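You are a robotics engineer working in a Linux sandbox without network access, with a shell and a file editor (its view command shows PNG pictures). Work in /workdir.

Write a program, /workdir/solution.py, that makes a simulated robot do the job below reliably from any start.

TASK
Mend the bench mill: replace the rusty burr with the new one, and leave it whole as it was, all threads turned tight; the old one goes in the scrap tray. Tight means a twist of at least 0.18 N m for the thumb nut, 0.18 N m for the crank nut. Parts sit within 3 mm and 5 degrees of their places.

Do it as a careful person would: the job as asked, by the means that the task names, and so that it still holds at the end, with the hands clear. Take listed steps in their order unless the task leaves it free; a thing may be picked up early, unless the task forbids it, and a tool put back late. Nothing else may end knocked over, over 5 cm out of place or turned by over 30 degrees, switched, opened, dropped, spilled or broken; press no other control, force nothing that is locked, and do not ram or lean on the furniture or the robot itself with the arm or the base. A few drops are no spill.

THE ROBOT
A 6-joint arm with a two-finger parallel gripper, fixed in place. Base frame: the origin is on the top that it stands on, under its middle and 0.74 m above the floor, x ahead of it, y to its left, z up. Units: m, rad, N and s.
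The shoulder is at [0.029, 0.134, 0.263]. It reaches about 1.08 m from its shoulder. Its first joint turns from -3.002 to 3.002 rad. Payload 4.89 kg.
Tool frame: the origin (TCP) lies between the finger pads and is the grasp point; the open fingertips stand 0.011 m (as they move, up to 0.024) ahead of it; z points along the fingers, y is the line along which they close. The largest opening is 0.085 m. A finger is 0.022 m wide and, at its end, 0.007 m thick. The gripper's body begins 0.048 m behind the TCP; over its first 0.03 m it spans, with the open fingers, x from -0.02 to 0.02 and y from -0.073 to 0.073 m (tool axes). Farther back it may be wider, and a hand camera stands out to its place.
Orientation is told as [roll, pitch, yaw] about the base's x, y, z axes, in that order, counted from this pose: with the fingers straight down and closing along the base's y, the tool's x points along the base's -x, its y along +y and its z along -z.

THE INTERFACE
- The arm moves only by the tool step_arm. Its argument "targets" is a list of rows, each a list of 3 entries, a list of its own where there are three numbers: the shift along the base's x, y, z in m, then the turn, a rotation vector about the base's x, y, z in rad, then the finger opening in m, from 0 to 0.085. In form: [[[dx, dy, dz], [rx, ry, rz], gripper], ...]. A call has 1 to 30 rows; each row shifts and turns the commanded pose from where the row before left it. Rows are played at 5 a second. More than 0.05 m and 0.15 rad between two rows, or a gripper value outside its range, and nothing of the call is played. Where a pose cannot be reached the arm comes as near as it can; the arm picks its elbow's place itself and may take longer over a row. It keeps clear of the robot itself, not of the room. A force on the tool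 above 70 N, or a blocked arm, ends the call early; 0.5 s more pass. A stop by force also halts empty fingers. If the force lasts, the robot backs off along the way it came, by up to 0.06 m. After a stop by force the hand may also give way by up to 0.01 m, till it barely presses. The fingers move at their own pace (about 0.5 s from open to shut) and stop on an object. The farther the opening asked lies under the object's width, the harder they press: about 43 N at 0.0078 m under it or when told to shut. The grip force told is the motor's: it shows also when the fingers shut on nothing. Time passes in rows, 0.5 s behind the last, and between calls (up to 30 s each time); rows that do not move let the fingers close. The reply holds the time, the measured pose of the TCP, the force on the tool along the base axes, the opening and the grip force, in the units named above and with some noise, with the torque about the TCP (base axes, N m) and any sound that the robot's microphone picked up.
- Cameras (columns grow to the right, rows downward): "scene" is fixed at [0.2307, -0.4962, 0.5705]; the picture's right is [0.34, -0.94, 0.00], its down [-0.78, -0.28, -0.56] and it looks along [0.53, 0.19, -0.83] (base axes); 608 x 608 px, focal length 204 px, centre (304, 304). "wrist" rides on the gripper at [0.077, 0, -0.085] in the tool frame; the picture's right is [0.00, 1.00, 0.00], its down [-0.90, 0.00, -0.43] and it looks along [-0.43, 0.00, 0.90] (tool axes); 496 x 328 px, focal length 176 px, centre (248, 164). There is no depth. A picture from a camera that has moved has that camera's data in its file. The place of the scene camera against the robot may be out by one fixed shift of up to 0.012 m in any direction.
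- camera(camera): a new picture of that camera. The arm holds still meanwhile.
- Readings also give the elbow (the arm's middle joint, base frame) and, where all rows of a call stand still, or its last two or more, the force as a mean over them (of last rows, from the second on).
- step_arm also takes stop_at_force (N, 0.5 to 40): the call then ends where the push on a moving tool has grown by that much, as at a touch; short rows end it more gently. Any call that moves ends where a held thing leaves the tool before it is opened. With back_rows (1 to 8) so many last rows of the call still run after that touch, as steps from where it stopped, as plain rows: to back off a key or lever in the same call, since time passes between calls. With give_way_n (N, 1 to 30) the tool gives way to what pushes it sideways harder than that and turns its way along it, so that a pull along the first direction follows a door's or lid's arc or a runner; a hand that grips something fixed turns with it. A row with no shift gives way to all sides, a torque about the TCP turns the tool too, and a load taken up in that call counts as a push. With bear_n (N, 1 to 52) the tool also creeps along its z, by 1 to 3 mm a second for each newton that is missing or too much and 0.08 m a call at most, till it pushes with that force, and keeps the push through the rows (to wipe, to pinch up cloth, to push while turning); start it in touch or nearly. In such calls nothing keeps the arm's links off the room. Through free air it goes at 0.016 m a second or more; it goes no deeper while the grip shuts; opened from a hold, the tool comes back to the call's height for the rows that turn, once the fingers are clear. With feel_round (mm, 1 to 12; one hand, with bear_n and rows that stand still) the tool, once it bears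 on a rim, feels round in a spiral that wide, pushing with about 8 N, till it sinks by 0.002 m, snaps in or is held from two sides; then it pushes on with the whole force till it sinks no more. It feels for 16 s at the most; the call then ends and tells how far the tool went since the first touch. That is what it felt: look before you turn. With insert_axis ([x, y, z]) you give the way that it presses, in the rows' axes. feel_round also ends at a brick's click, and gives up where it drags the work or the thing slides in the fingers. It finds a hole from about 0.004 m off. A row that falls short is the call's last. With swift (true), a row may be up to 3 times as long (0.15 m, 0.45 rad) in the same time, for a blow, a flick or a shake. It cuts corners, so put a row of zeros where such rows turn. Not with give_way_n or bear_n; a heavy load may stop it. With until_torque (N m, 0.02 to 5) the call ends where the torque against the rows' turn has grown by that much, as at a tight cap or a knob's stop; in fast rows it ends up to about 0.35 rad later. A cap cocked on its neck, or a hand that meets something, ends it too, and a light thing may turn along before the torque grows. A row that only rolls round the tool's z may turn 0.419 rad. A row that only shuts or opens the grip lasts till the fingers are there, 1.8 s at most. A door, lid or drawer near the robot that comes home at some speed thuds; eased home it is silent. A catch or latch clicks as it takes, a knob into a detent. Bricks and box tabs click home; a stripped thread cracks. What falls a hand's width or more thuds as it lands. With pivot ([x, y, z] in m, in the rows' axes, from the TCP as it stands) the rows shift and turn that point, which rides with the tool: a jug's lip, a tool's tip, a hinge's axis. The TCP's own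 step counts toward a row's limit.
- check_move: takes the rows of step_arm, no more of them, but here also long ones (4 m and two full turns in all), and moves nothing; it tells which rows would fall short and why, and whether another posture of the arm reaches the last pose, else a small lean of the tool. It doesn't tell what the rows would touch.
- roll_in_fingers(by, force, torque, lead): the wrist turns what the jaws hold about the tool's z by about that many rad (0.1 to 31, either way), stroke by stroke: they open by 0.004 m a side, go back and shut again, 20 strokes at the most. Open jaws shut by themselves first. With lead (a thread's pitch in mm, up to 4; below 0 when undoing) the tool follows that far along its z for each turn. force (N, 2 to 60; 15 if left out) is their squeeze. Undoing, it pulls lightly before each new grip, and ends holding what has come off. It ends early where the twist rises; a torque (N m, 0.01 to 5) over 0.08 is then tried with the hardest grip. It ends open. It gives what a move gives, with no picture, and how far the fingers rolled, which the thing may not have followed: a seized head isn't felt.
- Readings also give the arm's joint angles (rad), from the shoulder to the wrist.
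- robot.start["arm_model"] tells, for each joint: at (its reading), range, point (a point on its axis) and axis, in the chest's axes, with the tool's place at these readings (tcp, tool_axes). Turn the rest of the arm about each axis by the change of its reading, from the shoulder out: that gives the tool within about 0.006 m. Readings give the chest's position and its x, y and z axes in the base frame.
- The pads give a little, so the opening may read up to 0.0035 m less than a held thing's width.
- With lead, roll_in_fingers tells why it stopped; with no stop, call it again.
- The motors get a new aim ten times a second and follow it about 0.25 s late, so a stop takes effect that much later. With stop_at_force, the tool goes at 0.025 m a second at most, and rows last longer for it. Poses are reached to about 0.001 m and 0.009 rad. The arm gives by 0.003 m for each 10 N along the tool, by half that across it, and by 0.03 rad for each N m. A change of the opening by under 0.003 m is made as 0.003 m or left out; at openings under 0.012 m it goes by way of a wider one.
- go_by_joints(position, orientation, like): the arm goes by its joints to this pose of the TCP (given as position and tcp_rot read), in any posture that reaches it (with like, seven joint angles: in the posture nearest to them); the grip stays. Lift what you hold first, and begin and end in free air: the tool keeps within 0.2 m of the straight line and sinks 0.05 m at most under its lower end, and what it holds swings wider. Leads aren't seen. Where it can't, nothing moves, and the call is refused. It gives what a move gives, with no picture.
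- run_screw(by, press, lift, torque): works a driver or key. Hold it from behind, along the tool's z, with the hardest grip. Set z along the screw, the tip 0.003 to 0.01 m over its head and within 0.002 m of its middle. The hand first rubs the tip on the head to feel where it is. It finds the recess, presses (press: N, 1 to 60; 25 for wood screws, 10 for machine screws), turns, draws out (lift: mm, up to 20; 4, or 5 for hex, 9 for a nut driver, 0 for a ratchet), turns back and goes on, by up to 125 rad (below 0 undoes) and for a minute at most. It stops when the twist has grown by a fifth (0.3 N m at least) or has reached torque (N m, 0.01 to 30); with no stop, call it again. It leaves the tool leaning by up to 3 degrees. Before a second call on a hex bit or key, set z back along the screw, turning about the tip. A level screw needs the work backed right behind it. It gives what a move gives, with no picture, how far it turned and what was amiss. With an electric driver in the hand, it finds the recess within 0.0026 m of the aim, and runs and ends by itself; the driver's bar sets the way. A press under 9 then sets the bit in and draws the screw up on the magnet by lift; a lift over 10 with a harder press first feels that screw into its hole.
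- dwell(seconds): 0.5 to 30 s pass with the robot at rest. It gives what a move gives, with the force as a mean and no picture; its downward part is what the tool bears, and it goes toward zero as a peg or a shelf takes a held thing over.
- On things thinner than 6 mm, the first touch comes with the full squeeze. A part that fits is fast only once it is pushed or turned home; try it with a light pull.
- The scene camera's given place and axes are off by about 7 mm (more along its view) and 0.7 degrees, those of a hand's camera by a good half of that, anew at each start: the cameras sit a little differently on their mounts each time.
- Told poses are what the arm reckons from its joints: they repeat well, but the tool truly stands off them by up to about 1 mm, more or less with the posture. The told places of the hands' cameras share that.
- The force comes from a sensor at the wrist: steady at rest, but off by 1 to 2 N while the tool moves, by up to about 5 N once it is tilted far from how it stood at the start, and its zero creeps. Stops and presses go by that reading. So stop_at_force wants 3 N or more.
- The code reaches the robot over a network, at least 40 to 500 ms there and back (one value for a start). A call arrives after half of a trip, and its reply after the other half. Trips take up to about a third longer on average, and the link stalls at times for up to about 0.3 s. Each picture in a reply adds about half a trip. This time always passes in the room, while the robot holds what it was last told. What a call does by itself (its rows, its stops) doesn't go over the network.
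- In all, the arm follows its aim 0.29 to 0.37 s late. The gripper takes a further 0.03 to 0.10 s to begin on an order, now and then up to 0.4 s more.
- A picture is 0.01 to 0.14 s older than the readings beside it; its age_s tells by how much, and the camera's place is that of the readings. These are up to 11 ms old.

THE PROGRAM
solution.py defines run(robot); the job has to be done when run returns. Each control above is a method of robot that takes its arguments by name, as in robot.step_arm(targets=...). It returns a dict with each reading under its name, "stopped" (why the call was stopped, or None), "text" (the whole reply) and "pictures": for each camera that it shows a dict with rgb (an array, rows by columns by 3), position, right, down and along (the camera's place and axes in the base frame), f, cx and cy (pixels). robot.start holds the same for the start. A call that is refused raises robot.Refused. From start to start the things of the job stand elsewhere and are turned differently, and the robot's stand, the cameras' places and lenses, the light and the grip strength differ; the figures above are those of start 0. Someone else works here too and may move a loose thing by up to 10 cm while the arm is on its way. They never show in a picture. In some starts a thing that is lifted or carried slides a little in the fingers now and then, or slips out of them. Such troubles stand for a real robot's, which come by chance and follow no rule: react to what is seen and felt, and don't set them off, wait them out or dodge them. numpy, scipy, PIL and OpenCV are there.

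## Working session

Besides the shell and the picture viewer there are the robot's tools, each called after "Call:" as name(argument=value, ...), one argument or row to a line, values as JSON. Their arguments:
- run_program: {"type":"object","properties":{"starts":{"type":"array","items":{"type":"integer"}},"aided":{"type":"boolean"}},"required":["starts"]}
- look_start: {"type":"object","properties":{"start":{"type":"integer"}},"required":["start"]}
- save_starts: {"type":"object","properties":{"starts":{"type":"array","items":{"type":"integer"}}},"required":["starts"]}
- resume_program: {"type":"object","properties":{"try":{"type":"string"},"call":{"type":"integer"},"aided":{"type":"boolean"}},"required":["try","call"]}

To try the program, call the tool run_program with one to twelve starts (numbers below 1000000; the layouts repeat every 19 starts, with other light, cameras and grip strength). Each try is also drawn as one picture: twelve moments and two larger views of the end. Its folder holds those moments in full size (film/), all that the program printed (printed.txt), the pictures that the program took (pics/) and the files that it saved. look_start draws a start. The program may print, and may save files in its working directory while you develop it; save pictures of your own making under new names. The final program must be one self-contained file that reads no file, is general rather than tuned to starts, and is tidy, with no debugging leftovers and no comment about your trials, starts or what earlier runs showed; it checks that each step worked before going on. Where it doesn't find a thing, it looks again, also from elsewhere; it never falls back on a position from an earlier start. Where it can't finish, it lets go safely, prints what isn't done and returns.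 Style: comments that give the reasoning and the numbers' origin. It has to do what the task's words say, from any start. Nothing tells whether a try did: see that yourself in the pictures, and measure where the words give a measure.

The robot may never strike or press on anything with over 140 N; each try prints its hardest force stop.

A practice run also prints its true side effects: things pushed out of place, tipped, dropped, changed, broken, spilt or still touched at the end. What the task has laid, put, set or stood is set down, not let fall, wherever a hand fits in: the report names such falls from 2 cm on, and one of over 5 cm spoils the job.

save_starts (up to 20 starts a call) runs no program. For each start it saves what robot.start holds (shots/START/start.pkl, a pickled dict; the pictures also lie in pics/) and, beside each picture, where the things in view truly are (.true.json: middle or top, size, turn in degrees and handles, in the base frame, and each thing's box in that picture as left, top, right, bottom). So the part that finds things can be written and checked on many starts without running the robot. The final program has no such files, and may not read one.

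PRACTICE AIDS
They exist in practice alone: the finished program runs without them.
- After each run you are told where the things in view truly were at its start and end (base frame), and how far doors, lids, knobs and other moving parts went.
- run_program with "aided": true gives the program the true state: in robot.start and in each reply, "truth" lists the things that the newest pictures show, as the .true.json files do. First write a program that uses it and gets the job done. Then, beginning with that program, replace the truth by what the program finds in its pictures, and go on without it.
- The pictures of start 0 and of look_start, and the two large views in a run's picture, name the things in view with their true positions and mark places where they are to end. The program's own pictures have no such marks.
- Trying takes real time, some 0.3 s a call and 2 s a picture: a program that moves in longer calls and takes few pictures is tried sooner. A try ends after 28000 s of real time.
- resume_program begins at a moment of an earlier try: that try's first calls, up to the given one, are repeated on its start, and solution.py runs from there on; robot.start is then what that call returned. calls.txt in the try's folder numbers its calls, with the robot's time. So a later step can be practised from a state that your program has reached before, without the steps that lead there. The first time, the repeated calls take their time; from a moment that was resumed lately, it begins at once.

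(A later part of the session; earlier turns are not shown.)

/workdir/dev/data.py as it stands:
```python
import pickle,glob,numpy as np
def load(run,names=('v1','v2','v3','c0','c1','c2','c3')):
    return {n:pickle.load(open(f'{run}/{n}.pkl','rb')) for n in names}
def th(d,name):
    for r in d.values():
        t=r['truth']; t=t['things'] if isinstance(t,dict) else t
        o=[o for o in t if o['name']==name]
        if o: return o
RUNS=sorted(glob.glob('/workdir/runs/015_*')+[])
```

```bash
cd /workdir && cat sol/40_job.py
```

```text
# ---------------------------------------------------------------- the job

SURVEY = 0.45           # from this height a picture takes in a whole table
HOVER = 0.25            # the fingertips clear the crank's knob (0.191) by 35 mm
LEAN = 0.63             # the spindle stands 80 mm over the burr, so only a leaning palm gets past it
PITCH = 0.00125         # of all three threads
TIGHT = 0.3             # N m: 0.18 is asked; the rest covers the wrist sensor's error of about 0.03


def relative(pose, frame):
    """A pose as seen from another."""
    return np.append(placed(pose[:2] - frame[:2], (0, 0, -frame[2])), wrap(pose[2] - frame[2]))


def gap(a, b):
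    """How far a point 70 mm out on a thing moves between two poses, at the most."""
    return np.linalg.norm(a[:2] - b[:2]) + 0.07 * abs(wrap(a[2] - b[2]))


class Job:
    def __init__(self, robot):
        self.arm = Arm(robot)
        # The fingertips reach 24 mm past the TCP; `above` keeps them 2 to 3 mm over a part's foot.
        self.crank_nut = Part("crank nut", NUT, nut_marks("dark"), (0, 0, 0.166), 0.025, 0.0265,
                              stroke=1.5 * np.pi, start=0.1733)
        self.crank = Part("crank", CRANK, CRANK_MARKS, (0, 0, 0.154), 0.022, 0.025, facing=-np.pi / 2)
        # Beside the hopper's bowl the fingers have room for a quarter turn.
        self.thumb_nuts = [Part("thumb nut", NUT, nut_marks("brass"), (u, 0, 0.104), 0.025, 0.0265,
                                stroke=np.pi / 2, start=0.1103) for u in (STUD, -STUD)]
        self.hopper = Part("hopper", HOPPER, HOPPER_MARKS, (0, 0, 0.098), 0.076, 0.049, facing=0.0)
        self.old_burr = Part("rusty burr", BURR, RUST_MARKS, (0, 0, 0.076), 0.05, 0.032, lean=LEAN)
        self.new_burr = Part("new burr", BURR, BURR_MARKS, (0, 0, 0.076), 0.05, 0.032, lean=LEAN)
        self.new_burr.where = "lost"
        self.stack = [self.crank_nut, self.crank, *self.thumb_nuts, self.hopper]
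        self.parts = self.stack + [self.old_burr, self.new_burr]
        self.mill = self.bench = self.tray = self.burr_yaw = None

    # ------------------------------------------------------------ what stands where

    def held(self):
        return next((part for part in self.parts if part.where == "hand"), None)

    def mill_solids(self, measured=()):
        """The mill as it stands now. Its body's edges are measured, and those of the parts named."""
        solids = POSTS + BODY
        for part in self.parts:
            if part.where == "mill":
                solids = shifted(part.solids, part.seat, part in measured) + solids
        return sorted(solids, key=lambda solid: -solid.rim[0, 2])

    def mill_marks(self):
        marks = list(DECK_MARKS)
        for part in (self.hopper, self.crank):
            if part.where == "mill":
                marks += [(colour, points + part.seat) for colour, points in part.marks]
        return marks if len(marks) > 1 else marks + BARE_MARKS

    def heights(self, margin, mill=True, but=None):
        things = [(part.solids, part.pose) for part in self.parts if part.where == "table" and part is not but]
        return self.bench.heights(things + [(self.mill_solids(), self.mill)] * mill, margin)

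    def headroom(self, heights, position, yaw, lean, opening):
        """How far the hand could sink from this pose before it meets something."""
        points = from_tool(np.vstack(hand_shape(opening)), position, attitude(yaw, lean))
        return np.min(points[:, 2] - heights[self.bench.cells(points)])

    def overswing(self, place, yaw=0.0, lean=0.0):
        """How much farther the first joint turns for this pose than the thumb nuts need anyway.

        The shoulder sticks out to the arm's left and sweeps the table behind it as the arm turns right.
        """
        needed = min(self.arm.swing(placed(nut.seat, self.mill)) for nut in self.thumb_nuts)
        return np.maximum(needed - self.arm.swing(place, yaw, lean), 0)

    # ------------------------------------------------------------ getting about

    def check_hold(self):
        part = self.held()
        if part and self.arm.width < part.width - 0.005:
            part.where, part.pose = "lost", np.append(self.arm.position[:2], self.arm.yaw - part.turn)
            raise Trouble(f"the {part.name} slipped out of the fingers")

    def go(self, *stations):
        stopped = self.arm.move(*stations)
        self.check_hold()
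        if stopped or np.linalg.norm(self.arm.position - stations[-1][0]) > 0.005:
            self.arm.resync()
            raise Trouble("the arm did not get to where it was sent")

    def go_height(self, z):
        self.go((np.append(self.arm.aim[:2], z), self.arm.yaw, self.arm.lean))

    def feel_to(self, z, force=4):
        touched = self.arm.feel_to(z, force)
        self.check_hold()
        return touched

    def travel(self, place, z, yaw, lean=0.0):
        """Up, across and down, passing 15 mm or more over everything on the way."""
        arm, part = self.arm, self.held()
        level = max(z, arm.aim[2])
        if self.bench:
            heights = self.heights(0.02)
            for x, y, turned, leant in np.linspace([*arm.aim[:2], arm.yaw, arm.lean], [*place[:2], yaw, lean], 30):
                level = max(level, 0.015 - self.headroom(heights, np.array([x, y, 0]), turned, leant, WIDE))
                for solid in part.solids if part else ():
                    under = heights[self.bench.cells(placed(solid.rim, (x, y, turned - part.turn)))]
                    level = max(level, under.max() + part.above + 0.015)
        stations = [(np.append(arm.aim[:2], level), arm.yaw, arm.lean), (np.append(place[:2], level), yaw, lean),
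                    (np.append(place[:2], z), yaw, lean)]
        # The arm lags its aim, so a station is repeated to keep it from cutting that corner.
        self.go(stations[0], stations[0], stations[1], stations[1], stations[2])

    def look_at(self, place, z, side=0.0):
        """A picture of a place, taken from its left as the arm sees it, or from so much farther round."""
        bearing = np.arctan2(*(place[:2] - self.arm.pivot)[::-1]) + np.pi / 2 + side
        stand = place[:2] + 0.3 * z * heading(bearing)
        if not self.held():
            self.arm.grip = WIDE
        self.travel(stand, z, self.arm.wound(bearing + np.pi, stand))
        return self.arm.look()

    def lookouts(self, place):
        """Pictures of a place from ever more sides, each with how far round it to search."""
        for z, side, reach in ((0.3, 0, 0.16), (0.3, -1.3, 0.16), (SURVEY, 0, 0.5), (SURVEY, -1.3, 0.5), (SURVEY, 1.3, 0.5)):
            try:
                yield self.look_at(place, z, side), reach
            except Trouble:
                self.check_hold()

    # ------------------------------------------------------------ looking

    def spot_mill(self, view, near, reach):
        for score, pose in search(view, self.mill_marks(), near, reach, np.radians(np.arange(0, 360, 5)), 0.004):
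            if self.mill is not None and self.crank.where != "mill":        # then both ends look alike
                pose[2] = self.mill[2] + wrap(pose[2] - self.mill[2], np.pi)
            pose, agreement = fit([view], self.mill_solids([self.hopper]), pose)
            if score > 0.55 and agreement > 0.5:
                return pose
        return None

    def survey(self):
        """Find the mill, calibrate the hand camera on it, and map the table round it."""
        arm, views = self.arm, []
        arm.grip = WIDE
        for bearing in (0.0, -0.7, 0.7, -1.4, 1.4):
            stand = arm.pivot + 0.52 * heading(bearing)
            self.travel(stand, SURVEY, bearing)
            views.append(arm.look())
            self.mill = self.spot_mill(views[-1], stand, 0.55)
            if self.mill is not None:
                break
        else:
            raise Trouble("the mill is nowhere to be seen")
        # A look back from 45 degrees farther round shows what slopes away behind tall things.
        stand = placed(self.mill[:2] - arm.pivot, (*arm.pivot, np.pi / 4))
        self.travel(stand, SURVEY, arm.wound(np.arctan2(*(self.mill[:2] - stand)[::-1]), stand))
        views.append(arm.look())
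        first = arm.wound(self.mill[2], self.mill, np.pi / 2) - 0.75 * np.pi
        self.travel(self.mill, SURVEY, first)
        close = [arm.look()]
        pose = self.spot_mill(close[0], self.mill, 0.15)
        if pose is None:
            raise Trouble("the mill is not where it seemed to be")
        self.travel(pose, HOVER, first)
        for quarter in range(4):
            if quarter:
                arm.play(arm.roll(np.pi / 2, WIDE) + [(STILL, STILL, WIDE)])
            close.append(arm.look())
        arm.mount[:] = 0
        self.mill, agreement = fit(close, self.mill_solids([self.hopper]), pose, (6, 5, 4, 3, 2, 1.5, 1.5), True)
        if agreement < 0.7:
            raise Trouble("the pictures of the mill do not agree")
        views += close
        bench = Bench(views, self.mill[:2])
        bench.forget(BODY[1], self.mill)
        self.tray = max((search(view, TRAY_MARKS, self.mill, 0.6, TRAY_YAWS, 0.005, 1)[0] for view in views),
                        key=lambda found: found[0])[1]
        self.bench = bench
        # A true burr is a ring in the same place from every side.
        self.new_burr.pose = self.mill.copy()
        rings = [found for view in views for found in search(view, BURR_MARKS, self.mill, 0.6, [0], 0.002, 1)]
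        rings = [(score, pose) for score, pose in rings if score > 0.75]
        if rings:
            self.new_burr.pose = max(rings, key=lambda ring: sum(s for s, p in rings if gap(p, ring[1]) < 0.015))[1]
            self.new_burr.where = "table"
            bench.forget(BURR[1], self.new_burr.pose)

    def spot(self, part, view, reach):
        """The pose of a part on the table near where it was last seen, or None."""
        yaws = [0] if part.facing is None else np.radians(np.arange(0, 360, 5))
        others = [other.pose for other in self.parts if other.where == "table" and other is not part]
        for score, pose in search(view, part.marks, part.pose, reach, yaws, 0.002):
            if part is self.hopper:                                         # both ends look alike
                pose[2] = part.pose[2] + wrap(pose[2] - part.pose[2], np.pi)
            if score > 0.7 and all(np.linalg.norm(pose[:2] - other[:2]) > 0.015 for other in others):
                pose, agreement = fit([view], part.solids, pose, (4, 3, 2, 1.5))
                if agreement > 0.45:
                    return pose
        return None

    def find(self, part):
        for view, reach in self.lookouts(part.pose.copy()):
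            pose = self.spot(part, view, reach)
            if pose is not None:
                part.where, part.pose = "table", pose
                return
        raise Trouble(f"the {part.name} is nowhere to be seen")

    def find_mill(self):
        for view, reach in self.lookouts(self.mill.copy()):
            pose = self.spot_mill(view, self.mill, reach)
            if pose is not None:
                self.mill = pose
                return
        raise Trouble("the mill is nowhere to be seen")

    def find_tray(self):
        for view, reach in self.lookouts(self.tray.copy()):
            score, pose = search(view, TRAY_MARKS, self.tray, reach, TRAY_YAWS, 0.004, 1)[0]
            if score > 0.8:
                self.tray = pose
                return
        raise Trouble("the scrap tray is nowhere to be seen")

    def see_between_fingers(self, part, guess, foot):
        pose, agreement = fit([self.arm.look()], shifted(part.solids, foot * UP), guess, (7, 5, 3, 2, 1.5))
        if agreement < 0.4 or np.linalg.norm(pose[:2] - guess[:2]) > 0.006:
            raise Trouble(f"the {part.name} is not between the fingers as it should be")
        if part.facing is None:
            pose[2] = guess[2]
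        return pose

    # ------------------------------------------------------------ choosing grips and places

    def grip_point(self, part, place, yaw, foot=0.0):
        # Leaning pads meet the ring at their ends, 3 mm ahead of the TCP.
        return np.append(place[:2] + 0.003 * bool(part.lean) * heading(yaw), foot + part.above)

    def fits(self, part, heights, place, yaw, foot=0.0):
        """Whether the open hand has room for the part there; a nut is also gripped crosswise."""
        point = self.grip_point(part, place, yaw, foot)
        return all(self.headroom(heights, point, turned, part.lean, part.open) > -0.008 * (not foot)
                   for turned in ([yaw, yaw + np.pi / 4, yaw + np.pi / 2] if part.stroke else [yaw]))

    def choose_yaw(self, part, pose, foot=0.0, mill=True):
        """The tool's yaw for a grip: clear of other things, and with the least swing of the shoulder."""
        arm = self.arm
        if part.facing is None:
            yaws = arm.swing(pose) + np.radians(np.arange(-150, 61 if part.stroke else 151, 10))
        else:
            yaws = [arm.wound(pose[2] + part.facing + half, pose) for half in (0, np.pi)]
        options = []
        for margin in (0.03, 0.02, 0.01):
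            heights = self.heights(margin, mill, but=part)
            options += [(self.overswing(pose, yaw, part.lean) + 0.02 * abs(yaw - arm.yaw) - 5 * margin, yaw)
                        for yaw in yaws if self.fits(part, heights, pose, yaw, foot)]
        for _, yaw in sorted(options)[:25]:
            if arm.reaches(self.grip_point(part, pose, yaw, foot), yaw, part.lean):
                return yaw
        raise Trouble(f"the hand has no room at the {part.name}")

    def free_spot(self, part):
        """A bare place near the mill for a part, with room for the hand, and the tool's yaw there."""
        arm, bench = self.arm, self.bench
        heights = self.heights(0.02)
        room = ndimage.distance_transform_edt(bench.bare & (heights == 0)) * bench.CELL
        places = bench.places[::2, ::2][room[::2, ::2] > 0.03]
        if self.new_burr.where == "table":      # the leaning hand needs more room round that
            places = places[np.linalg.norm(places - self.new_burr.pose[:2], axis=1) > 0.14]
        cost = np.linalg.norm(places - self.mill[:2], axis=1) + 2 * self.overswing(places)
        rims = np.vstack([solid.rim for solid in part.solids])
        for place in places[np.argsort(cost)]:
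            yaws = arm.swing(place) + np.radians(np.arange(-120, 61 if part.stroke else 121, 30))
            for yaw in sorted(yaws, key=lambda yaw: abs(yaw - arm.yaw) + 9 * self.overswing(place, yaw, part.lean)):
                if (room[bench.cells(placed(rims, (*place, yaw - part.turn)))].min() > 0.015
                        and self.fits(part, heights, place, yaw)
                        and arm.reaches(self.grip_point(part, place, yaw), yaw, part.lean)):
                    return place, yaw
        raise Trouble(f"there is no room to put the {part.name} down")

    # ------------------------------------------------------------ picking up and setting down

    def grasp(self, part):
        self.arm.jaws(part.shut)
        if abs(self.arm.width - part.width) > 0.004:
            raise Trouble(f"the fingers did not find the {part.name}")

    def lower_fingers(self, part, foot):
        """Down round a part, the last stretch by feel, in case it is not quite there."""
        self.go_height(foot + part.above + 0.025)
        if self.feel_to(foot + part.above) and self.arm.position[2] > foot + part.above + 0.003:
            raise Trouble(f"the fingers met something on the way down to the {part.name}")

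    def pick(self, part):
        arm = self.arm
        for _ in range(4):
            if part.where == "lost":
                self.find(part)
            yaw = self.choose_yaw(part, part.pose)
            arm.grip = WIDE if part.lean else part.open + 0.01 * (part is not self.hopper)
            self.travel(self.grip_point(part, part.pose, yaw), part.above + 0.06, yaw, part.lean)
            pose = self.spot(part, arm.look(), 0.15)
            if pose is None:
                part.where = "lost"
                continue
            moved, part.pose = np.linalg.norm(pose[:2] - part.pose[:2]), pose
            if part.facing is not None:
                change = wrap(pose[2] + part.facing - yaw, np.pi)
                moved, yaw = max(moved, 0.05 * abs(change)), yaw + change
            if moved < 0.008:
                break
        else:
            raise Trouble(f"the {part.name} does not stay in its place")
        arm.grip = part.open
        self.go((self.grip_point(part, pose, yaw, 0.03), yaw, part.lean))
        self.lower_fingers(part, 0.0)
        self.grasp(part)
        if part.stroke:     # flat pads centre a thing one way only, so a nut is gripped crosswise too
            arm.play([(STILL, STILL, part.open)] + arm.roll(np.pi / 2, part.open))
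            self.grasp(part)
        part.where, part.turn = "hand", arm.yaw - pose[2]

    def set_down(self, part, place, yaw, floor=0.0):
        """Lower the held part until it rests, and only then let go."""
        arm = self.arm
        point = self.grip_point(part, place, yaw, floor)
        self.travel(point, point[2] + 0.045, yaw, part.lean)
        if not self.feel_to(point[2] - 0.012, 3) or arm.position[2] > point[2] + 0.014:
            self.bench.bare &= np.linalg.norm(self.bench.places - place[:2], axis=2) > 0.06
            raise Trouble(f"the place for the {part.name} is not clear")
        arm.jaws(part.open)
        part.where, part.pose = "table", np.append(place[:2], arm.yaw - part.turn)
        self.go_height(point[2] + 0.05)

    def park(self, part):
        self.set_down(part, *self.free_spot(part))

    # ------------------------------------------------------------ work at the mill

    def seat_yaw(self, part):
        """The tool's yaw at a part's seat; for a nut, the middle of its strokes."""
        if part.lean:
            if self.burr_yaw is None:
                self.burr_yaw = self.choose_yaw(part, self.mill, part.seat[2], mill=False) - self.mill[2]
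            return self.arm.wound(self.mill[2] + self.burr_yaw, self.mill)
        period = np.pi / 4 if part is self.crank_nut else np.pi     # the nuts have eight flats
        return self.arm.wound(self.mill[2] + (part.facing or 0.0), placed(part.seat, self.mill), period)

    def hover(self, part):
        """Measure the mill from over a part's seat, with an empty hand.

        The same view serves when the part comes off and goes on, so its errors cancel.
        """
        arm = self.arm
        for _ in range(4):
            yaw = self.seat_yaw(part)
            arm.grip = WIDE
            self.travel(placed(part.seat, self.mill), HOVER, yaw, part.lean)
            pose, agreement = fit([arm.look()], self.mill_solids(), self.mill, (4, 3, 2, 1.5))
            if agreement < 0.6:
                self.find_mill()
                continue
            moved, self.mill = gap(pose, self.mill), pose
            if moved < 0.006:
                if part.mill is None or gap(pose, part.mill) > 0.0008:      # less than that is noise
                    part.mill = pose
                return yaw
        raise Trouble("the mill does not stay in its place")

    def reach_in(self, part, yaw):
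        """Put the open fingers round a part that sits on the mill."""
        self.arm.grip = part.open
        point = self.grip_point(part, placed(part.seat, part.mill), yaw)
        self.go((np.append(point[:2], HOVER), yaw, part.lean))
        self.lower_fingers(part, part.seat[2])

    def lift_off(self, part):
        """Draw a part straight up off its post, stopping if it catches."""
        clear = (0.118 if part in self.thumb_nuts else 0.18) + part.above
        if self.feel_to(min(clear, self.arm.aim[2] + 0.03), 14):
            part.where = "mill"
            raise Trouble(f"the {part.name} does not come off")
        self.go_height(clear + 0.01)

    def feel_axis(self, nut, low):
        """Centre the hand on a nut: jaws that shut off-centre are pushed sideways."""
        arm = self.arm
        for _ in range(3):
            worst = 0.0
            for yaw in (low + np.pi / 2, low):
                arm.play([(STILL, STILL, nut.open)] + arm.roll(yaw - arm.yaw + 1e-6, nut.open))
                free = arm.force
                self.grasp(nut)
                closing = np.append(heading(yaw + np.pi / 2), 0)
                push = (arm.force - free) @ closing
                axis = arm.position + closing * push / PAD_STIFFNESS
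                worst = max(worst, abs(push))
                arm.play([(STILL, STILL, nut.open), (closing * ((axis - arm.aim) @ closing), STILL, nut.open)])
            if worst < 4:
                break
        nut.seat[:2] = relative(arm.aim, nut.mill)[:2]

    def regrip(self, nut, yaw, z):
        """Rows that open, turn back to a yaw at a height, and shut again."""
        arm, loose = self.arm, nut.width + 0.008
        return ([(STILL, STILL, loose), ((z - arm.aim[2]) * UP, STILL, loose)] + arm.roll(yaw - arm.yaw + 1e-6, loose)
                + [(STILL, STILL, loose), (STILL, STILL, nut.shut)])

    def pull(self, nut, zero):
        """Whether a nut holds against a 3 mm lift, which takes about 8 N while it is on its thread."""
        self.arm.play([(0.003 * UP, STILL, nut.shut)])
        return self.arm.force[2] - zero < -3

    def unscrew(self, nut, low):
        arm = self.arm
        zero, lead = arm.force[2], PITCH * nut.stroke / (2 * np.pi)
        for stroke in range(int(12 * 2 * np.pi / nut.stroke)):      # twelve turns would clear any stud
            z = min(nut.seat[2] + stroke * lead, nut.start + 0.002) + nut.above
            stopped = arm.play(self.regrip(nut, low, z) + [(lead / 2 * UP, STILL, nut.shut)]
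                               + arm.roll(nut.stroke, nut.shut) + [((0.003 + lead / 2) * UP, STILL, nut.shut)])
            if stopped or abs(arm.width - nut.width) > 0.004:
                raise Trouble(f"the fingers lost the {nut.name}")
            # The stroke ends on a 3 mm lift, which takes about 8 N while the nut is on its thread.
            if arm.force[2] - zero > -3 and not self.feel_to(arm.aim[2] + 0.006, 6):
                return
        raise Trouble(f"the {nut.name} does not come undone")

    def insert(self, part, point, yaw, foot, slack):
        """Lower the held part at a point until its foot is at that height, feeling round if it catches."""
        arm, depth = self.arm, foot + part.above
        top = (0.116 if part in self.thumb_nuts else 0.178) + part.above
        self.travel(point, top + 0.008, yaw, part.lean)
        for offset in [np.zeros(2)] + [0.0012 * heading(yaw + turn) for turn in (0, np.pi, np.pi / 2, -np.pi / 2)]:
            if offset.any():
                self.go_height(arm.position[2] + 0.005)
                self.go((np.append(point[:2] + offset, arm.aim[2]), yaw, part.lean))
            if not self.feel_to(depth - 0.005) or arm.position[2] < depth - 0.004:
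                break
            if arm.position[2] > depth + slack and not part.lean:
                arm.play([(STILL, STILL, part.shut)] * 3, bear_n=6, feel_round=3)
                self.check_hold()
            if abs(arm.position[2] - depth) <= slack:
                return
        raise Trouble(f"the {part.name} does not go home")

    def screw_down(self, nut, high):
        """Turn a nut down until it resists. Gives the turns made and the twist sensor's zero."""
        arm = self.arm
        lead, foot = PITCH * nut.stroke / (2 * np.pi), arm.aim[2] - nut.above
        turns = 0.0
        while turns < 10:
            engaged = nut.where == "mill"
            arm.play(self.regrip(nut, high, foot + nut.above)[:-1])
            zero_force, zero_twist = arm.force[2], arm.twist
            # Until the thread has taken, the nut is pressed down by 1 mm, about 3 N.
            stopped = arm.play([(STILL, STILL, nut.shut), (-(lead / 2 if engaged else 0.001) * UP, STILL, nut.shut)]
                               + arm.roll(-nut.stroke, nut.shut, 0.3), until_torque=0.1)
            if abs(arm.width - nut.width) > 0.004:
                nut.where = "mill" if engaged else "lost"
                raise Trouble(f"the fingers lost the {nut.name}")
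            turns += (high - arm.yaw) / (2 * np.pi)
            if stopped:
                return turns, zero_twist
            if engaged:
                foot = max(foot - lead, nut.seat[2])
            elif self.pull(nut, zero_force):
                nut.where, turns = "mill", nut.stroke / (2 * np.pi)
            elif turns > 2.5:
                break
        raise Trouble(f"the {nut.name} does not run down its thread")

    def tighten(self, nut, high, zero):
        """Turn on in small steps; the twist grows by about 0.03 N m with each."""
        arm = self.arm
        for _ in range(60):
            if arm.yaw < high - nut.stroke:
                arm.play(self.regrip(nut, high, nut.seat[2] + nut.above)[:-1])
                zero = arm.twist
                self.grasp(nut)
            arm.play([(STILL, -0.05 * UP, nut.shut)])
            if arm.twist - zero > TIGHT:
                arm.jaws(nut.shut)
                if arm.twist - zero > TIGHT - 0.04:     # a second reading rules out a chance peak
                    return
        raise Trouble(f"the {nut.name} does not get tight")

    def release(self, part):
        self.arm.jaws(part.open)
        part.where = "mill"

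    # ------------------------------------------------------------ the steps

    def take_off(self, part):
        arm = self.arm
        if part is self.old_burr:
            self.find_tray()
        if part.where == "mill":
            yaw = self.hover(part)
            if part.stroke:
                low = yaw - part.stroke / 2
                self.reach_in(part, low + np.pi / 2)
                self.feel_axis(part, low)
                self.unscrew(part, low)
            else:
                self.reach_in(part, yaw)
                seat = np.append(placed(part.seat, part.mill)[:2], part.mill[2])
                part.home = relative(self.see_between_fingers(part, seat, part.seat[2]), part.mill)
                self.grasp(part)
            part.where, part.turn = "hand", arm.yaw - part.mill[2]
            self.lift_off(part)
        if part is self.old_burr:
            if part.where != "hand":
                self.pick(part)
            self.set_down(part, self.tray, self.choose_yaw(part, self.tray, 0.03), 0.004)
            part.where = "tray"
            self.new_burr.mill, self.new_burr.home = part.mill, part.home
        elif part.where == "hand":
            self.park(part)
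        elif part.where == "lost":
            self.find(part)

    def put_on(self, part):
        arm = self.arm
        yaw = self.hover(part)
        if part.stroke:
            high = yaw + part.stroke / 2
            if part.where == "mill":
                self.reach_in(part, high)
            else:
                self.pick(part)
                self.insert(part, placed(part.seat, part.mill), high, part.start, 0.002)
            turns, zero = self.screw_down(part, high)
            self.tighten(part, high, zero)
        else:
            self.pick(part)
            goal = np.append(placed(part.home[:2], part.mill), part.mill[2] + part.home[2])
            if part is self.crank:
                goal[2] += np.radians(1.5)      # tightening its nut drags it back by about that
            if part.facing is not None:
                yaw = arm.wound(goal[2] + part.turn, goal)
            self.travel(self.grip_point(part, goal, yaw), 0.19 + part.above, yaw, part.lean)
            seen = self.see_between_fingers(part, goal, arm.position[2] - part.above)
            point = arm.position[:2] + goal[:2] - seen[:2]
            yaw += wrap(arm.rotation.as_euler("xyz")[2] - arm.yaw) + wrap(goal[2] - seen[2])
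            self.insert(part, point, yaw, part.seat[2], 0.002)
        self.release(part)
        self.go_height(HOVER)

    def recover(self):
        """Get the hand up and empty, whatever state a step left it in."""
        arm, part = self.arm, self.held()
        arm.resync()
        if not part:
            arm.jaws(min(arm.width + 0.014, WIDE))
        self.feel_to(arm.aim[2] + 0.03, 15)
        self.go_height(max(arm.aim[2], HOVER))
        if part:
            self.park(part)

    def persist(self, step, *parts):
        """Try a step up to four times. Each try starts from what is seen then."""
        for attempt in range(4):
            try:
                if attempt:
                    self.recover()
                return step(*parts)
            except Trouble as trouble:
                print(f"Trouble: {trouble}.")
        raise Trouble("four tries failed")

    def mend(self):
        self.persist(self.survey)
        for part in self.stack + [self.old_burr]:
            self.persist(self.take_off, part)
        for part in [self.new_burr] + self.stack[::-1]:
            self.persist(self.put_on, part)


PAD_STIFFNESS = 15000
TRAY_YAWS = np.radians(np.arange(0, 180, 10))
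BARE_MARKS = [("table", np.vstack([lattice([-0.13, 0.13], [-0.04, 0, 0.04], [0.0]), lattice([-0.07, 0, 0.07], [-0.09, 0.09], [0.0])]))]


def run(robot):
    job = Job(robot)
    try:
        job.mend()
        print("Done.")
    except Trouble as trouble:
        print("Not done", trouble)
```

```bash
cd /workdir && cat dev/trace.py dev/tv.sh dev/lib.py && ls runs/017_start20 | head -30 && dev/tv.sh 017_start20 177 260
```

```text
# ---- development tracing only
import pickle as _pk, functools as _ft, sys as _sys
np.set_printoptions(precision=4, suppress=True, linewidth=250)
_LOG=open('trace.txt','w'); _J={}
def _w(*a): print(*a,file=_LOG,flush=True)
def _stack():
    f=_sys._getframe(2); n=[]
    while f:
        if f.f_code.co_name in Job.__dict__: n.append(f.f_code.co_name)
        f=f.f_back
    return '<'.join(n[:2])
class _Spy:
    def __init__(s,r): s.r=r; s.start=r.start; s.Refused=r.Refused; s.n=0
    def __getattr__(s,k):
        fn=getattr(s.r,k)
        def call(**kw):
            s.n+=1; r=fn(**kw)
            if k=='camera':
                r['pictures']['wrist']['n']=s.n
                _pk.dump(dict(r,arm={a:b for a,b in _J['job'].arm.now.items() if a not in('pictures','truth')},mount=_J['job'].arm.mount.copy()),open('p%04d.pkl'%s.n,'wb'))
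                t=r.get('truth') or []; t=t['things'] if isinstance(t,dict) else t
                ch=[(o['name'],o.get('centre'),o.get('yaw'),o.get('tilt')) for o in t]
                new=[c for c in ch if str(c) not in _J.setdefault('seen',set())]; _J['seen'].update(map(str,ch))
                _w('#%d PIC'%s.n,_stack(),*new)
            elif k=='step_arm':
                _w('#%d %.1f'%(s.n,r['time_s']),_stack(),np.array(r['position'])*1e3,r['tcp_rot'],'F',r['contact_force'],'Mz',r['moment'][2],'w',r['width'],'j1',r['joint angles'][0],
                   ' '.join(a for a in kw if a!='targets'),(r['stopped'] or '')[:90],r.get('sound',''),r.get('the tool went since the first touch',''))
            return r
        return call
_fit=fit
def fit(views,solids,pose,*a,**k):
    p,q=_fit(views,solids,pose,*a,**k); S=np.array([1e3,1e3,57.2958]); _w('   fit',_stack(),(np.array(pose)*S).round(1),'->',(p*S).round(2),'%.2f'%q,(views[0].mount*1e3).round(1) if len(views)>1 else ''); return p,q
_search=search
def search(*a,**k):
    f=_search(*a,**k); _w('   search',_stack(),[(round(float(s),2),(p*[1e3,1e3,57.3]).round().tolist()) for s,p in f[:2]]); return f
_init=Job.__init__
def _i(s,r): _J['job']=s; _init(s,r)
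Job.__init__=_i
_persist=Job.persist
def _p(s,step,*parts):
    _w('==',step.__name__,*[p.name for p in parts]); _pk.dump({k:v for k,v in s.__dict__.items() if k!='arm'}|{'mount':s.arm.mount},open('state%04d.pkl'%s.arm.robot.n,'wb')) if False else None
    return _persist(s,step,*parts)
Job.persist=_p
_ti=Trouble.__init__
def _t(s,*a): _w('!! TROUBLE',*a); _ti(s,*a)
Trouble.__init__=_t
_run=run
def run(robot):
    _run(_Spy(robot)); print('sim end', _J['job'].arm.now['time_s'])
#!/bin/bash
# compact trace view: run from to
sed -n "$2,$3p" /workdir/runs/$1/trace.txt | sed -e 's/  */ /g' -e 's/, /,/g' -e 's/\[ /[/g' -e 's/ \]/]/g' -e 's/ j1 [-0-9.]*//' -e 's/stopped in row \([0-9]*\): /STOP\1 /' -e 's/; the.*//' | cut -c1-${4:-175}
import sys; sys.path.insert(0,'/workdir/dev')
from data import *
import glob
for f in sorted(glob.glob('/workdir/sol/[0-8]*.py')): exec(compile(open(f).read(),f,'exec'))
np.set_printoptions(precision=2,suppress=True,linewidth=220)
def overlay(view,solids,pose,scale=4,box=None):
    im=cv2.resize(np.clip(view.image,0,255).astype(np.uint8),None,fx=scale,fy=scale,interpolation=cv2.INTER_CUBIC)[...,::-1].copy()
    allp=[]
    for i,pts,px,ac in visible_edges(view,solids,pose):
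        seen,st=nearest_edges(view,px,ac,1.5); allp.append(px)
        for a,b,s in zip(px,seen,st):
            cv2.circle(im,tuple(np.round((a+.5)*scale-.5).astype(int)),1,(0,0,255),-1)
            if s>.1: cv2.circle(im,tuple(np.round((b+.5)*scale-.5).astype(int)),0,(255,255,0),-1)
    if box:
        c=(np.vstack(allp).min(0)+np.vstack(allp).max(0))/2*scale; im=cv2.getRectSubPix(im,box,tuple(map(float,c)))
    return im
def covers_from(pic,w=0.085):
    # tool frame from the nominal mount
    A=np.array([pic['right'],pic['down'],pic['along']]).T; M=np.array([[0,1,0],[-.902,0,-.431],[-.431,0,.902]]).T
    R=A@M.T; p=np.array(pic['position'])-R@[0.077,0,-0.085]
    tip=np.interp(w,[0.026,0.05,0.076,0.085],[0.0237,0.0208,0.0142,0.0107])
    out=[]
    for s in(-1,1):
        out.append(np.vstack([lattice([-.012,.012],[s*w/2,s*(w/2+.009)],[tip]),lattice([-.02,.02],[s*(w/2-.004),s*(w/2+.032)],[tip-.05]),lattice([-.02,.02],[s*.01,s*.07],[-.08])])@R.T+p)
    out.append(lattice([-.02,.025],[-.04,.04],[-.048,-.08])@R.T+p)
    return out
calls.txt
film
film.png
p0002.pkl
p0004.pkl
p0006.pkl
p0008.pkl
p0010.pkl
p0012.pkl
p0014.pkl
p0016.pkl
p0051.pkl
p0055.pkl
p0065.pkl
p0109.pkl
p0153.pkl
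p0157.pkl
p0167.pkl
p0169.pkl
p0172.pkl
p0176.pkl
p0186.pkl
p0189.pkl
p0195.pkl
p0204.pkl
p0207.pkl
p0213.pkl
p0219.pkl
p0222.pkl
p0295.pkl
== take_off hopper
#152 438.2 go<travel [500.4 -323.7 250.] [0.0,0.0,-0.166] F [-0.2,-0.7,0.3] Mz -0.01 w 0.0851 
#153 PIC hover<take_off ('bench mill',[0.501,-0.325,0.089],-10.0,0) ('grinding cone',[0.501,-0.325,0.086],-10.0,0) ('copper hopper',[0.501,-0.325,0.123],-10.0,0) ('thumb nut',
 fit hover<take_off [501. -324.2 350.7] -> [501.12 -323.65 350.29] 0.98 
#154 439.1 go<reach_in [500.3 -323.6 250.] [0.0,0.0,-0.166] F [-0.4,-0.5,0.3] Mz -0.01 w 0.0851 
#155 440.2 go<go_height [501. -323. 171.6] [0.002,0.001,-0.166] F [-0.2,-0.3,0.8] Mz -0.01 w 0.0851 
#156 442.2 feel_to<feel_to [501.2 -323. 147.3] [0.0,0.0,-0.166] F [-0.2,0.0,1.0] Mz -0.01 w 0.0851 stop_at_force 
#157 PIC see_between_fingers<take_off
 fit see_between_fingers<take_off [501.1 -323.6 350.3] -> [501.43 -323.79 350.31] 0.93 
#158 443.4 grasp<take_off [501.1 -324.3 147.4] [-0.003,-0.001,-0.168] F [-0.8,-3.6,0.6] Mz -0.01 w 0.076 
#159 445.6 feel_to<feel_to [500.8 -323. 177.] [0.0,0.0,-0.166] F [-1.3,0.2,-3.7] Mz -0.03 w 0.076 stop_at_force 
#160 446.6 go<go_height [500.9 -322.9 239.] [0.0,0.002,-0.166] F [-0.6,-0.3,-4.3] Mz -0.03 w 0.076 
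#162 450.7 go<travel [320.4 -144.1 104.1] [0.002,-0.002,1.12] F [-0.4,0.6,0.6] Mz -0.02 w 0.0664 STOP17 the held thing left the tool
!! TROUBLE the hopper slipped out of the fingers
#163 451.8 recover<persist [320.4 -144. 103.9] [0.002,-0.002,1.12] F [-0.3,0.5,0.5] Mz -0.01 w 0.0805 
#164 454.0 feel_to<feel_to [321. -144.1 134.5] [0.002,-0.002,1.12] F [-0.3,0.4,-0.3] Mz -0.03 w 0.0805 stop_at_force 
#165 455.3 go<go_height [321. -143.7 250.3] [0.0,-0.002,1.12] F [-0.3,-0.2,0.2] Mz -0.02 w 0.0805 
#166 461.7 go<travel [364.2 -65.4 300.] [0.0,0.003,-2.077] F [0.1,0.0,1.0] Mz -0.01 w 0.0851 
#167 PIC look_at<lookouts ('copper hopper',[0.333,-0.16,0.025],55.0,0) ('rusty burr',[0.501,-0.324,0.087],-10.0,0)
 search spot<find [(0.93,[326.0,-158.0,55.0]),(0.63,[326.0,-180.0,55.0])]
 fit spot<find [326.4 -158.1 415.] -> [333.6 -158.96 414.98] 0.99 
== take_off rusty burr
#168 465.3 go<travel [741.5 -244.1 300.] [0.004,0.004,-2.042] F [0.0,0.1,0.6] Mz -0.02 w 0.0851 
#169 PIC look_at<lookouts
 search find_tray<take_off [(0.96,[701.0,-324.0,0.0])]
#171 468.8 go<travel [501. -323.8 250.] [0.0,0.632,-1.231] F [-0.8,-0.8,-0.9] Mz -0.15 w 0.0851 
#172 PIC hover<take_off
 fit hover<take_off [501.1 -323.6 350.3] -> [501.4 -323.32 350.35] 0.97 
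#173 470.3 go<reach_in [503. -325.9 249.9] [-0.002,0.63,-1.23] F [-0.8,-0.8,-0.5] Mz -0.14 w 0.0652 
#174 471.6 go<go_height [502.9 -326. 133.3] [-0.002,0.632,-1.23] F [-0.4,-0.6,-0.3] Mz -0.1 w 0.0652 
#175 473.6 feel_to<feel_to [503. -326.1 108.1] [-0.002,0.63,-1.231] F [-0.9,-0.3,-0.1] Mz -0.13 w 0.0652 stop_at_force 
#176 PIC see_between_fingers<take_off
 fit see_between_fingers<take_off [501.4 -323.3 350.4] -> [501.68 -322.2 350.34] 0.84 
#177 474.8 grasp<take_off [502.6 -326.6 108.3] [-0.004,0.63,-1.231] F [-2.7,-2.0,-0.1] Mz -0.1 w 0.05 
#178 477.0 feel_to<feel_to [503. -325.8 137.9] [-0.002,0.63,-1.231] F [-0.9,0.0,-2.1] Mz -0.14 w 0.05 stop_at_force 
#179 478.0 go<go_height [502.3 -326.1 222.4] [-0.002,0.63,-1.231] F [-0.9,-0.4,-1.7] Mz -0.14 w 0.05 
#181 481.2 go<travel [703.5 -326.1 80.9] [0.0,0.632,-0.831] F [-0.8,0.0,-1.1] Mz -0.08 w 0.05 
#182 484.5 feel_to<feel_to [703.1 -326.1 36.5] [-0.002,0.632,-0.832] F [-0.6,-0.7,1.2] Mz -0.11 w 0.05 stop_at_force STOP14 the force on the tool changed by as much as was ask
#183 485.6 set_down<take_off [703.1 -326.1 36.4] [-0.002,0.634,-0.832] F [-0.6,-0.4,0.9] Mz -0.1 w 0.0652 
#184 486.6 go<go_height [703.2 -325.7 86.2] [-0.002,0.63,-0.833] F [-1.4,0.1,-0.7] Mz -0.14 w 0.0652 
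== put_on new burr
#185 489.7 go<travel [501.5 -323.4 250.] [0.0,0.625,-1.227] F [-0.4,-0.3,-0.4] Mz -0.09 w 0.0851 
#186 PIC hover<put_on ('rusty burr',[0.701,-0.324,0.015],12.0,0)
 fit hover<put_on [501.4 -323.3 350.4] -> [501.4 -323.44 350.27] 0.94 
#188 494.7 go<travel [273.7 -340.1 91.4] [0.003,0.628,0.566] F [-0.2,0.7,1.1] Mz 0.07 w 0.0851 
#189 PIC pick<put_on
 search spot<pick [(0.84,[273.0,-342.0,0.0]),(0.65,[269.0,-364.0,0.0])]
 fit spot<pick [273.1 -342.1 0.] -> [271.7 -342.58 0.1] 1.00 
#190 496.3 go<pick [274.5 -340.4 62.3] [0.003,0.628,0.566] F [-1.4,0.2,1.7] Mz 0.1 w 0.0652 
#191 497.1 go<go_height [275.2 -341.4 57.1] [0.003,0.628,0.566] F [-0.5,-0.1,1.5] Mz 0.04 w 0.0652 
#192 499.2 feel_to<feel_to [274.8 -341. 32.] [0.003,0.628,0.566] F [-1.5,0.7,2.2] Mz 0.15 w 0.0652 stop_at_force 
#193 500.2 grasp<pick [274.8 -340.9 32.2] [0.003,0.628,0.566] F [-1.6,0.9,2.9] Mz 0.11 w 0.05 
#194 505.3 go<travel [502.8 -325.7 222.3] [0.007,0.628,-1.222] F [-1.2,-0.4,-1.6] Mz -0.15 w 0.05 
#195 PIC see_between_fingers<put_on ('burr',[0.502,-0.322,0.201],-13.0,0)
 fit see_between_fingers<put_on [501.7 -322.2 350.4] -> [502.48 -320.23 350.35] 0.78 
#196 507.0 go<travel [502.1 -327.8 218.2] [0.005,0.628,-1.22] F [-0.9,0.0,-1.5] Mz -0.14 w 0.05 
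#197 513.4 feel_to<feel_to [502.1 -328.3 111.9] [0.005,0.628,-1.221] F [-0.1,-0.8,-2.2] Mz -0.08 w 0.05 stop_at_force STOP29 the force on the tool changed by as much as was as
#198 514.2 go<go_height [502.2 -328.1 116.9] [-0.005,0.625,-1.218] F [-0.2,0.2,-2.2] Mz -0.07 w 0.05 
#199 515.1 go<insert [502.3 -328.1 116.9] [-0.005,0.625,-1.218] F [-0.3,0.1,-2.5] Mz -0.08 w 0.05 
#200 516.5 feel_to<feel_to [502.2 -327.9 108.5] [-0.004,0.625,-1.218] F [-0.2,-0.9,-1.1] Mz -0.09 w 0.05 stop_at_force STOP4 the force on the tool changed by as much as was as
#201 517.6 release<put_on [502.2 -327.9 108.3] [-0.007,0.634,-1.22] F [-0.3,-0.9,-0.5] Mz -0.11 w 0.0652 
#202 519.0 go<go_height [502.6 -328.5 250.2] [0.007,0.627,-1.222] F [-1.2,0.5,-0.5] Mz -0.14 w 0.0652 
== put_on hopper
#203 522.7 go<travel [501.9 -323.6 250.6] [-0.001,0.005,-0.174] F [-0.4,0.3,0.6] Mz -0.02 w 0.0851 
#204 PIC hover<put_on ('burr',[0.501,-0.324,0.087],-13.0,0)
 fit hover<put_on [501.4 -323.4 350.3] -> [500.93 -323.62 350.39] 1.00 
#206 526.7 go<travel [333.5 -158.8 109.] [0.007,0.009,0.958] F [0.0,-0.2,1.4] Mz -0.01 w 0.0851 
#207 PIC pick<put_on
 search spot<pick [(0.86,[330.0,-159.0,50.0]),(0.61,[352.0,-147.0,55.0])]
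 fit spot<pick [329.6 -159. 410.] -> [333.49 -158.76 415.03] 0.99 
#208 527.7 go<pick [333.4 -159. 79.4] [0.007,0.009,0.958] F [0.1,0.1,1.6] Mz -0.01 w 0.0851 
#209 528.5 go<go_height [333.6 -159. 74.] [0.005,0.008,0.958] F [-0.5,0.5,0.5] Mz 0.0 w 0.0851 
#210 530.6 feel_to<feel_to [333.6 -159.6 48.9] [0.005,0.008,0.958] F [0.5,-0.1,1.1] Mz 0.0 w 0.0851 stop_at_force 
#211 531.6 grasp<pick [333.7 -159.6 48.6] [0.005,0.008,0.958] F [0.0,1.2,2.5] Mz 0.02 w 0.076 
#212 535.7 go<travel [502.1 -324.1 238.8] [-0.002,0.007,-0.171] F [-0.9,-0.3,-3.8] Mz -0.01 w 0.076 
#213 PIC see_between_fingers<put_on ('copper hopper',[0.502,-0.325,0.215],-10.0,0)
 fit see_between_fingers<put_on [501.4 -323.8 350.3] -> [502.27 -323.22 350.29] 0.71 
#214 537.5 go<travel [501.1 -325.1 234.9] [-0.002,0.007,-0.171] F [-0.3,0.0,-2.9] Mz 0.0 w 0.076 
#215 543.1 feel_to<feel_to [501.4 -325.2 146.7] [-0.002,0.007,-0.171] F [-0.5,-0.4,-2.8] Mz -0.02 w 0.076 stop_at_force STOP24 the force on the tool changed by as much as was 
#216 544.1 release<put_on [501.4 -325.2 146.8] [-0.002,0.007,-0.171] F [-0.3,-0.4,0.6] Mz -0.01 w 0.0851 
#217 545.4 go<go_height [501.3 -325. 250.] [0.007,0.004,-0.171] F [0.0,0.6,-0.4] Mz -0.02 w 0.0851 
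== put_on thumb nut
#218 547.2 go<travel [429.6 -312.3 249.2] [0.003,-0.002,-0.171] F [0.4,0.3,0.6] Mz -0.02 w 0.0851 
#219 PIC hover<put_on
```

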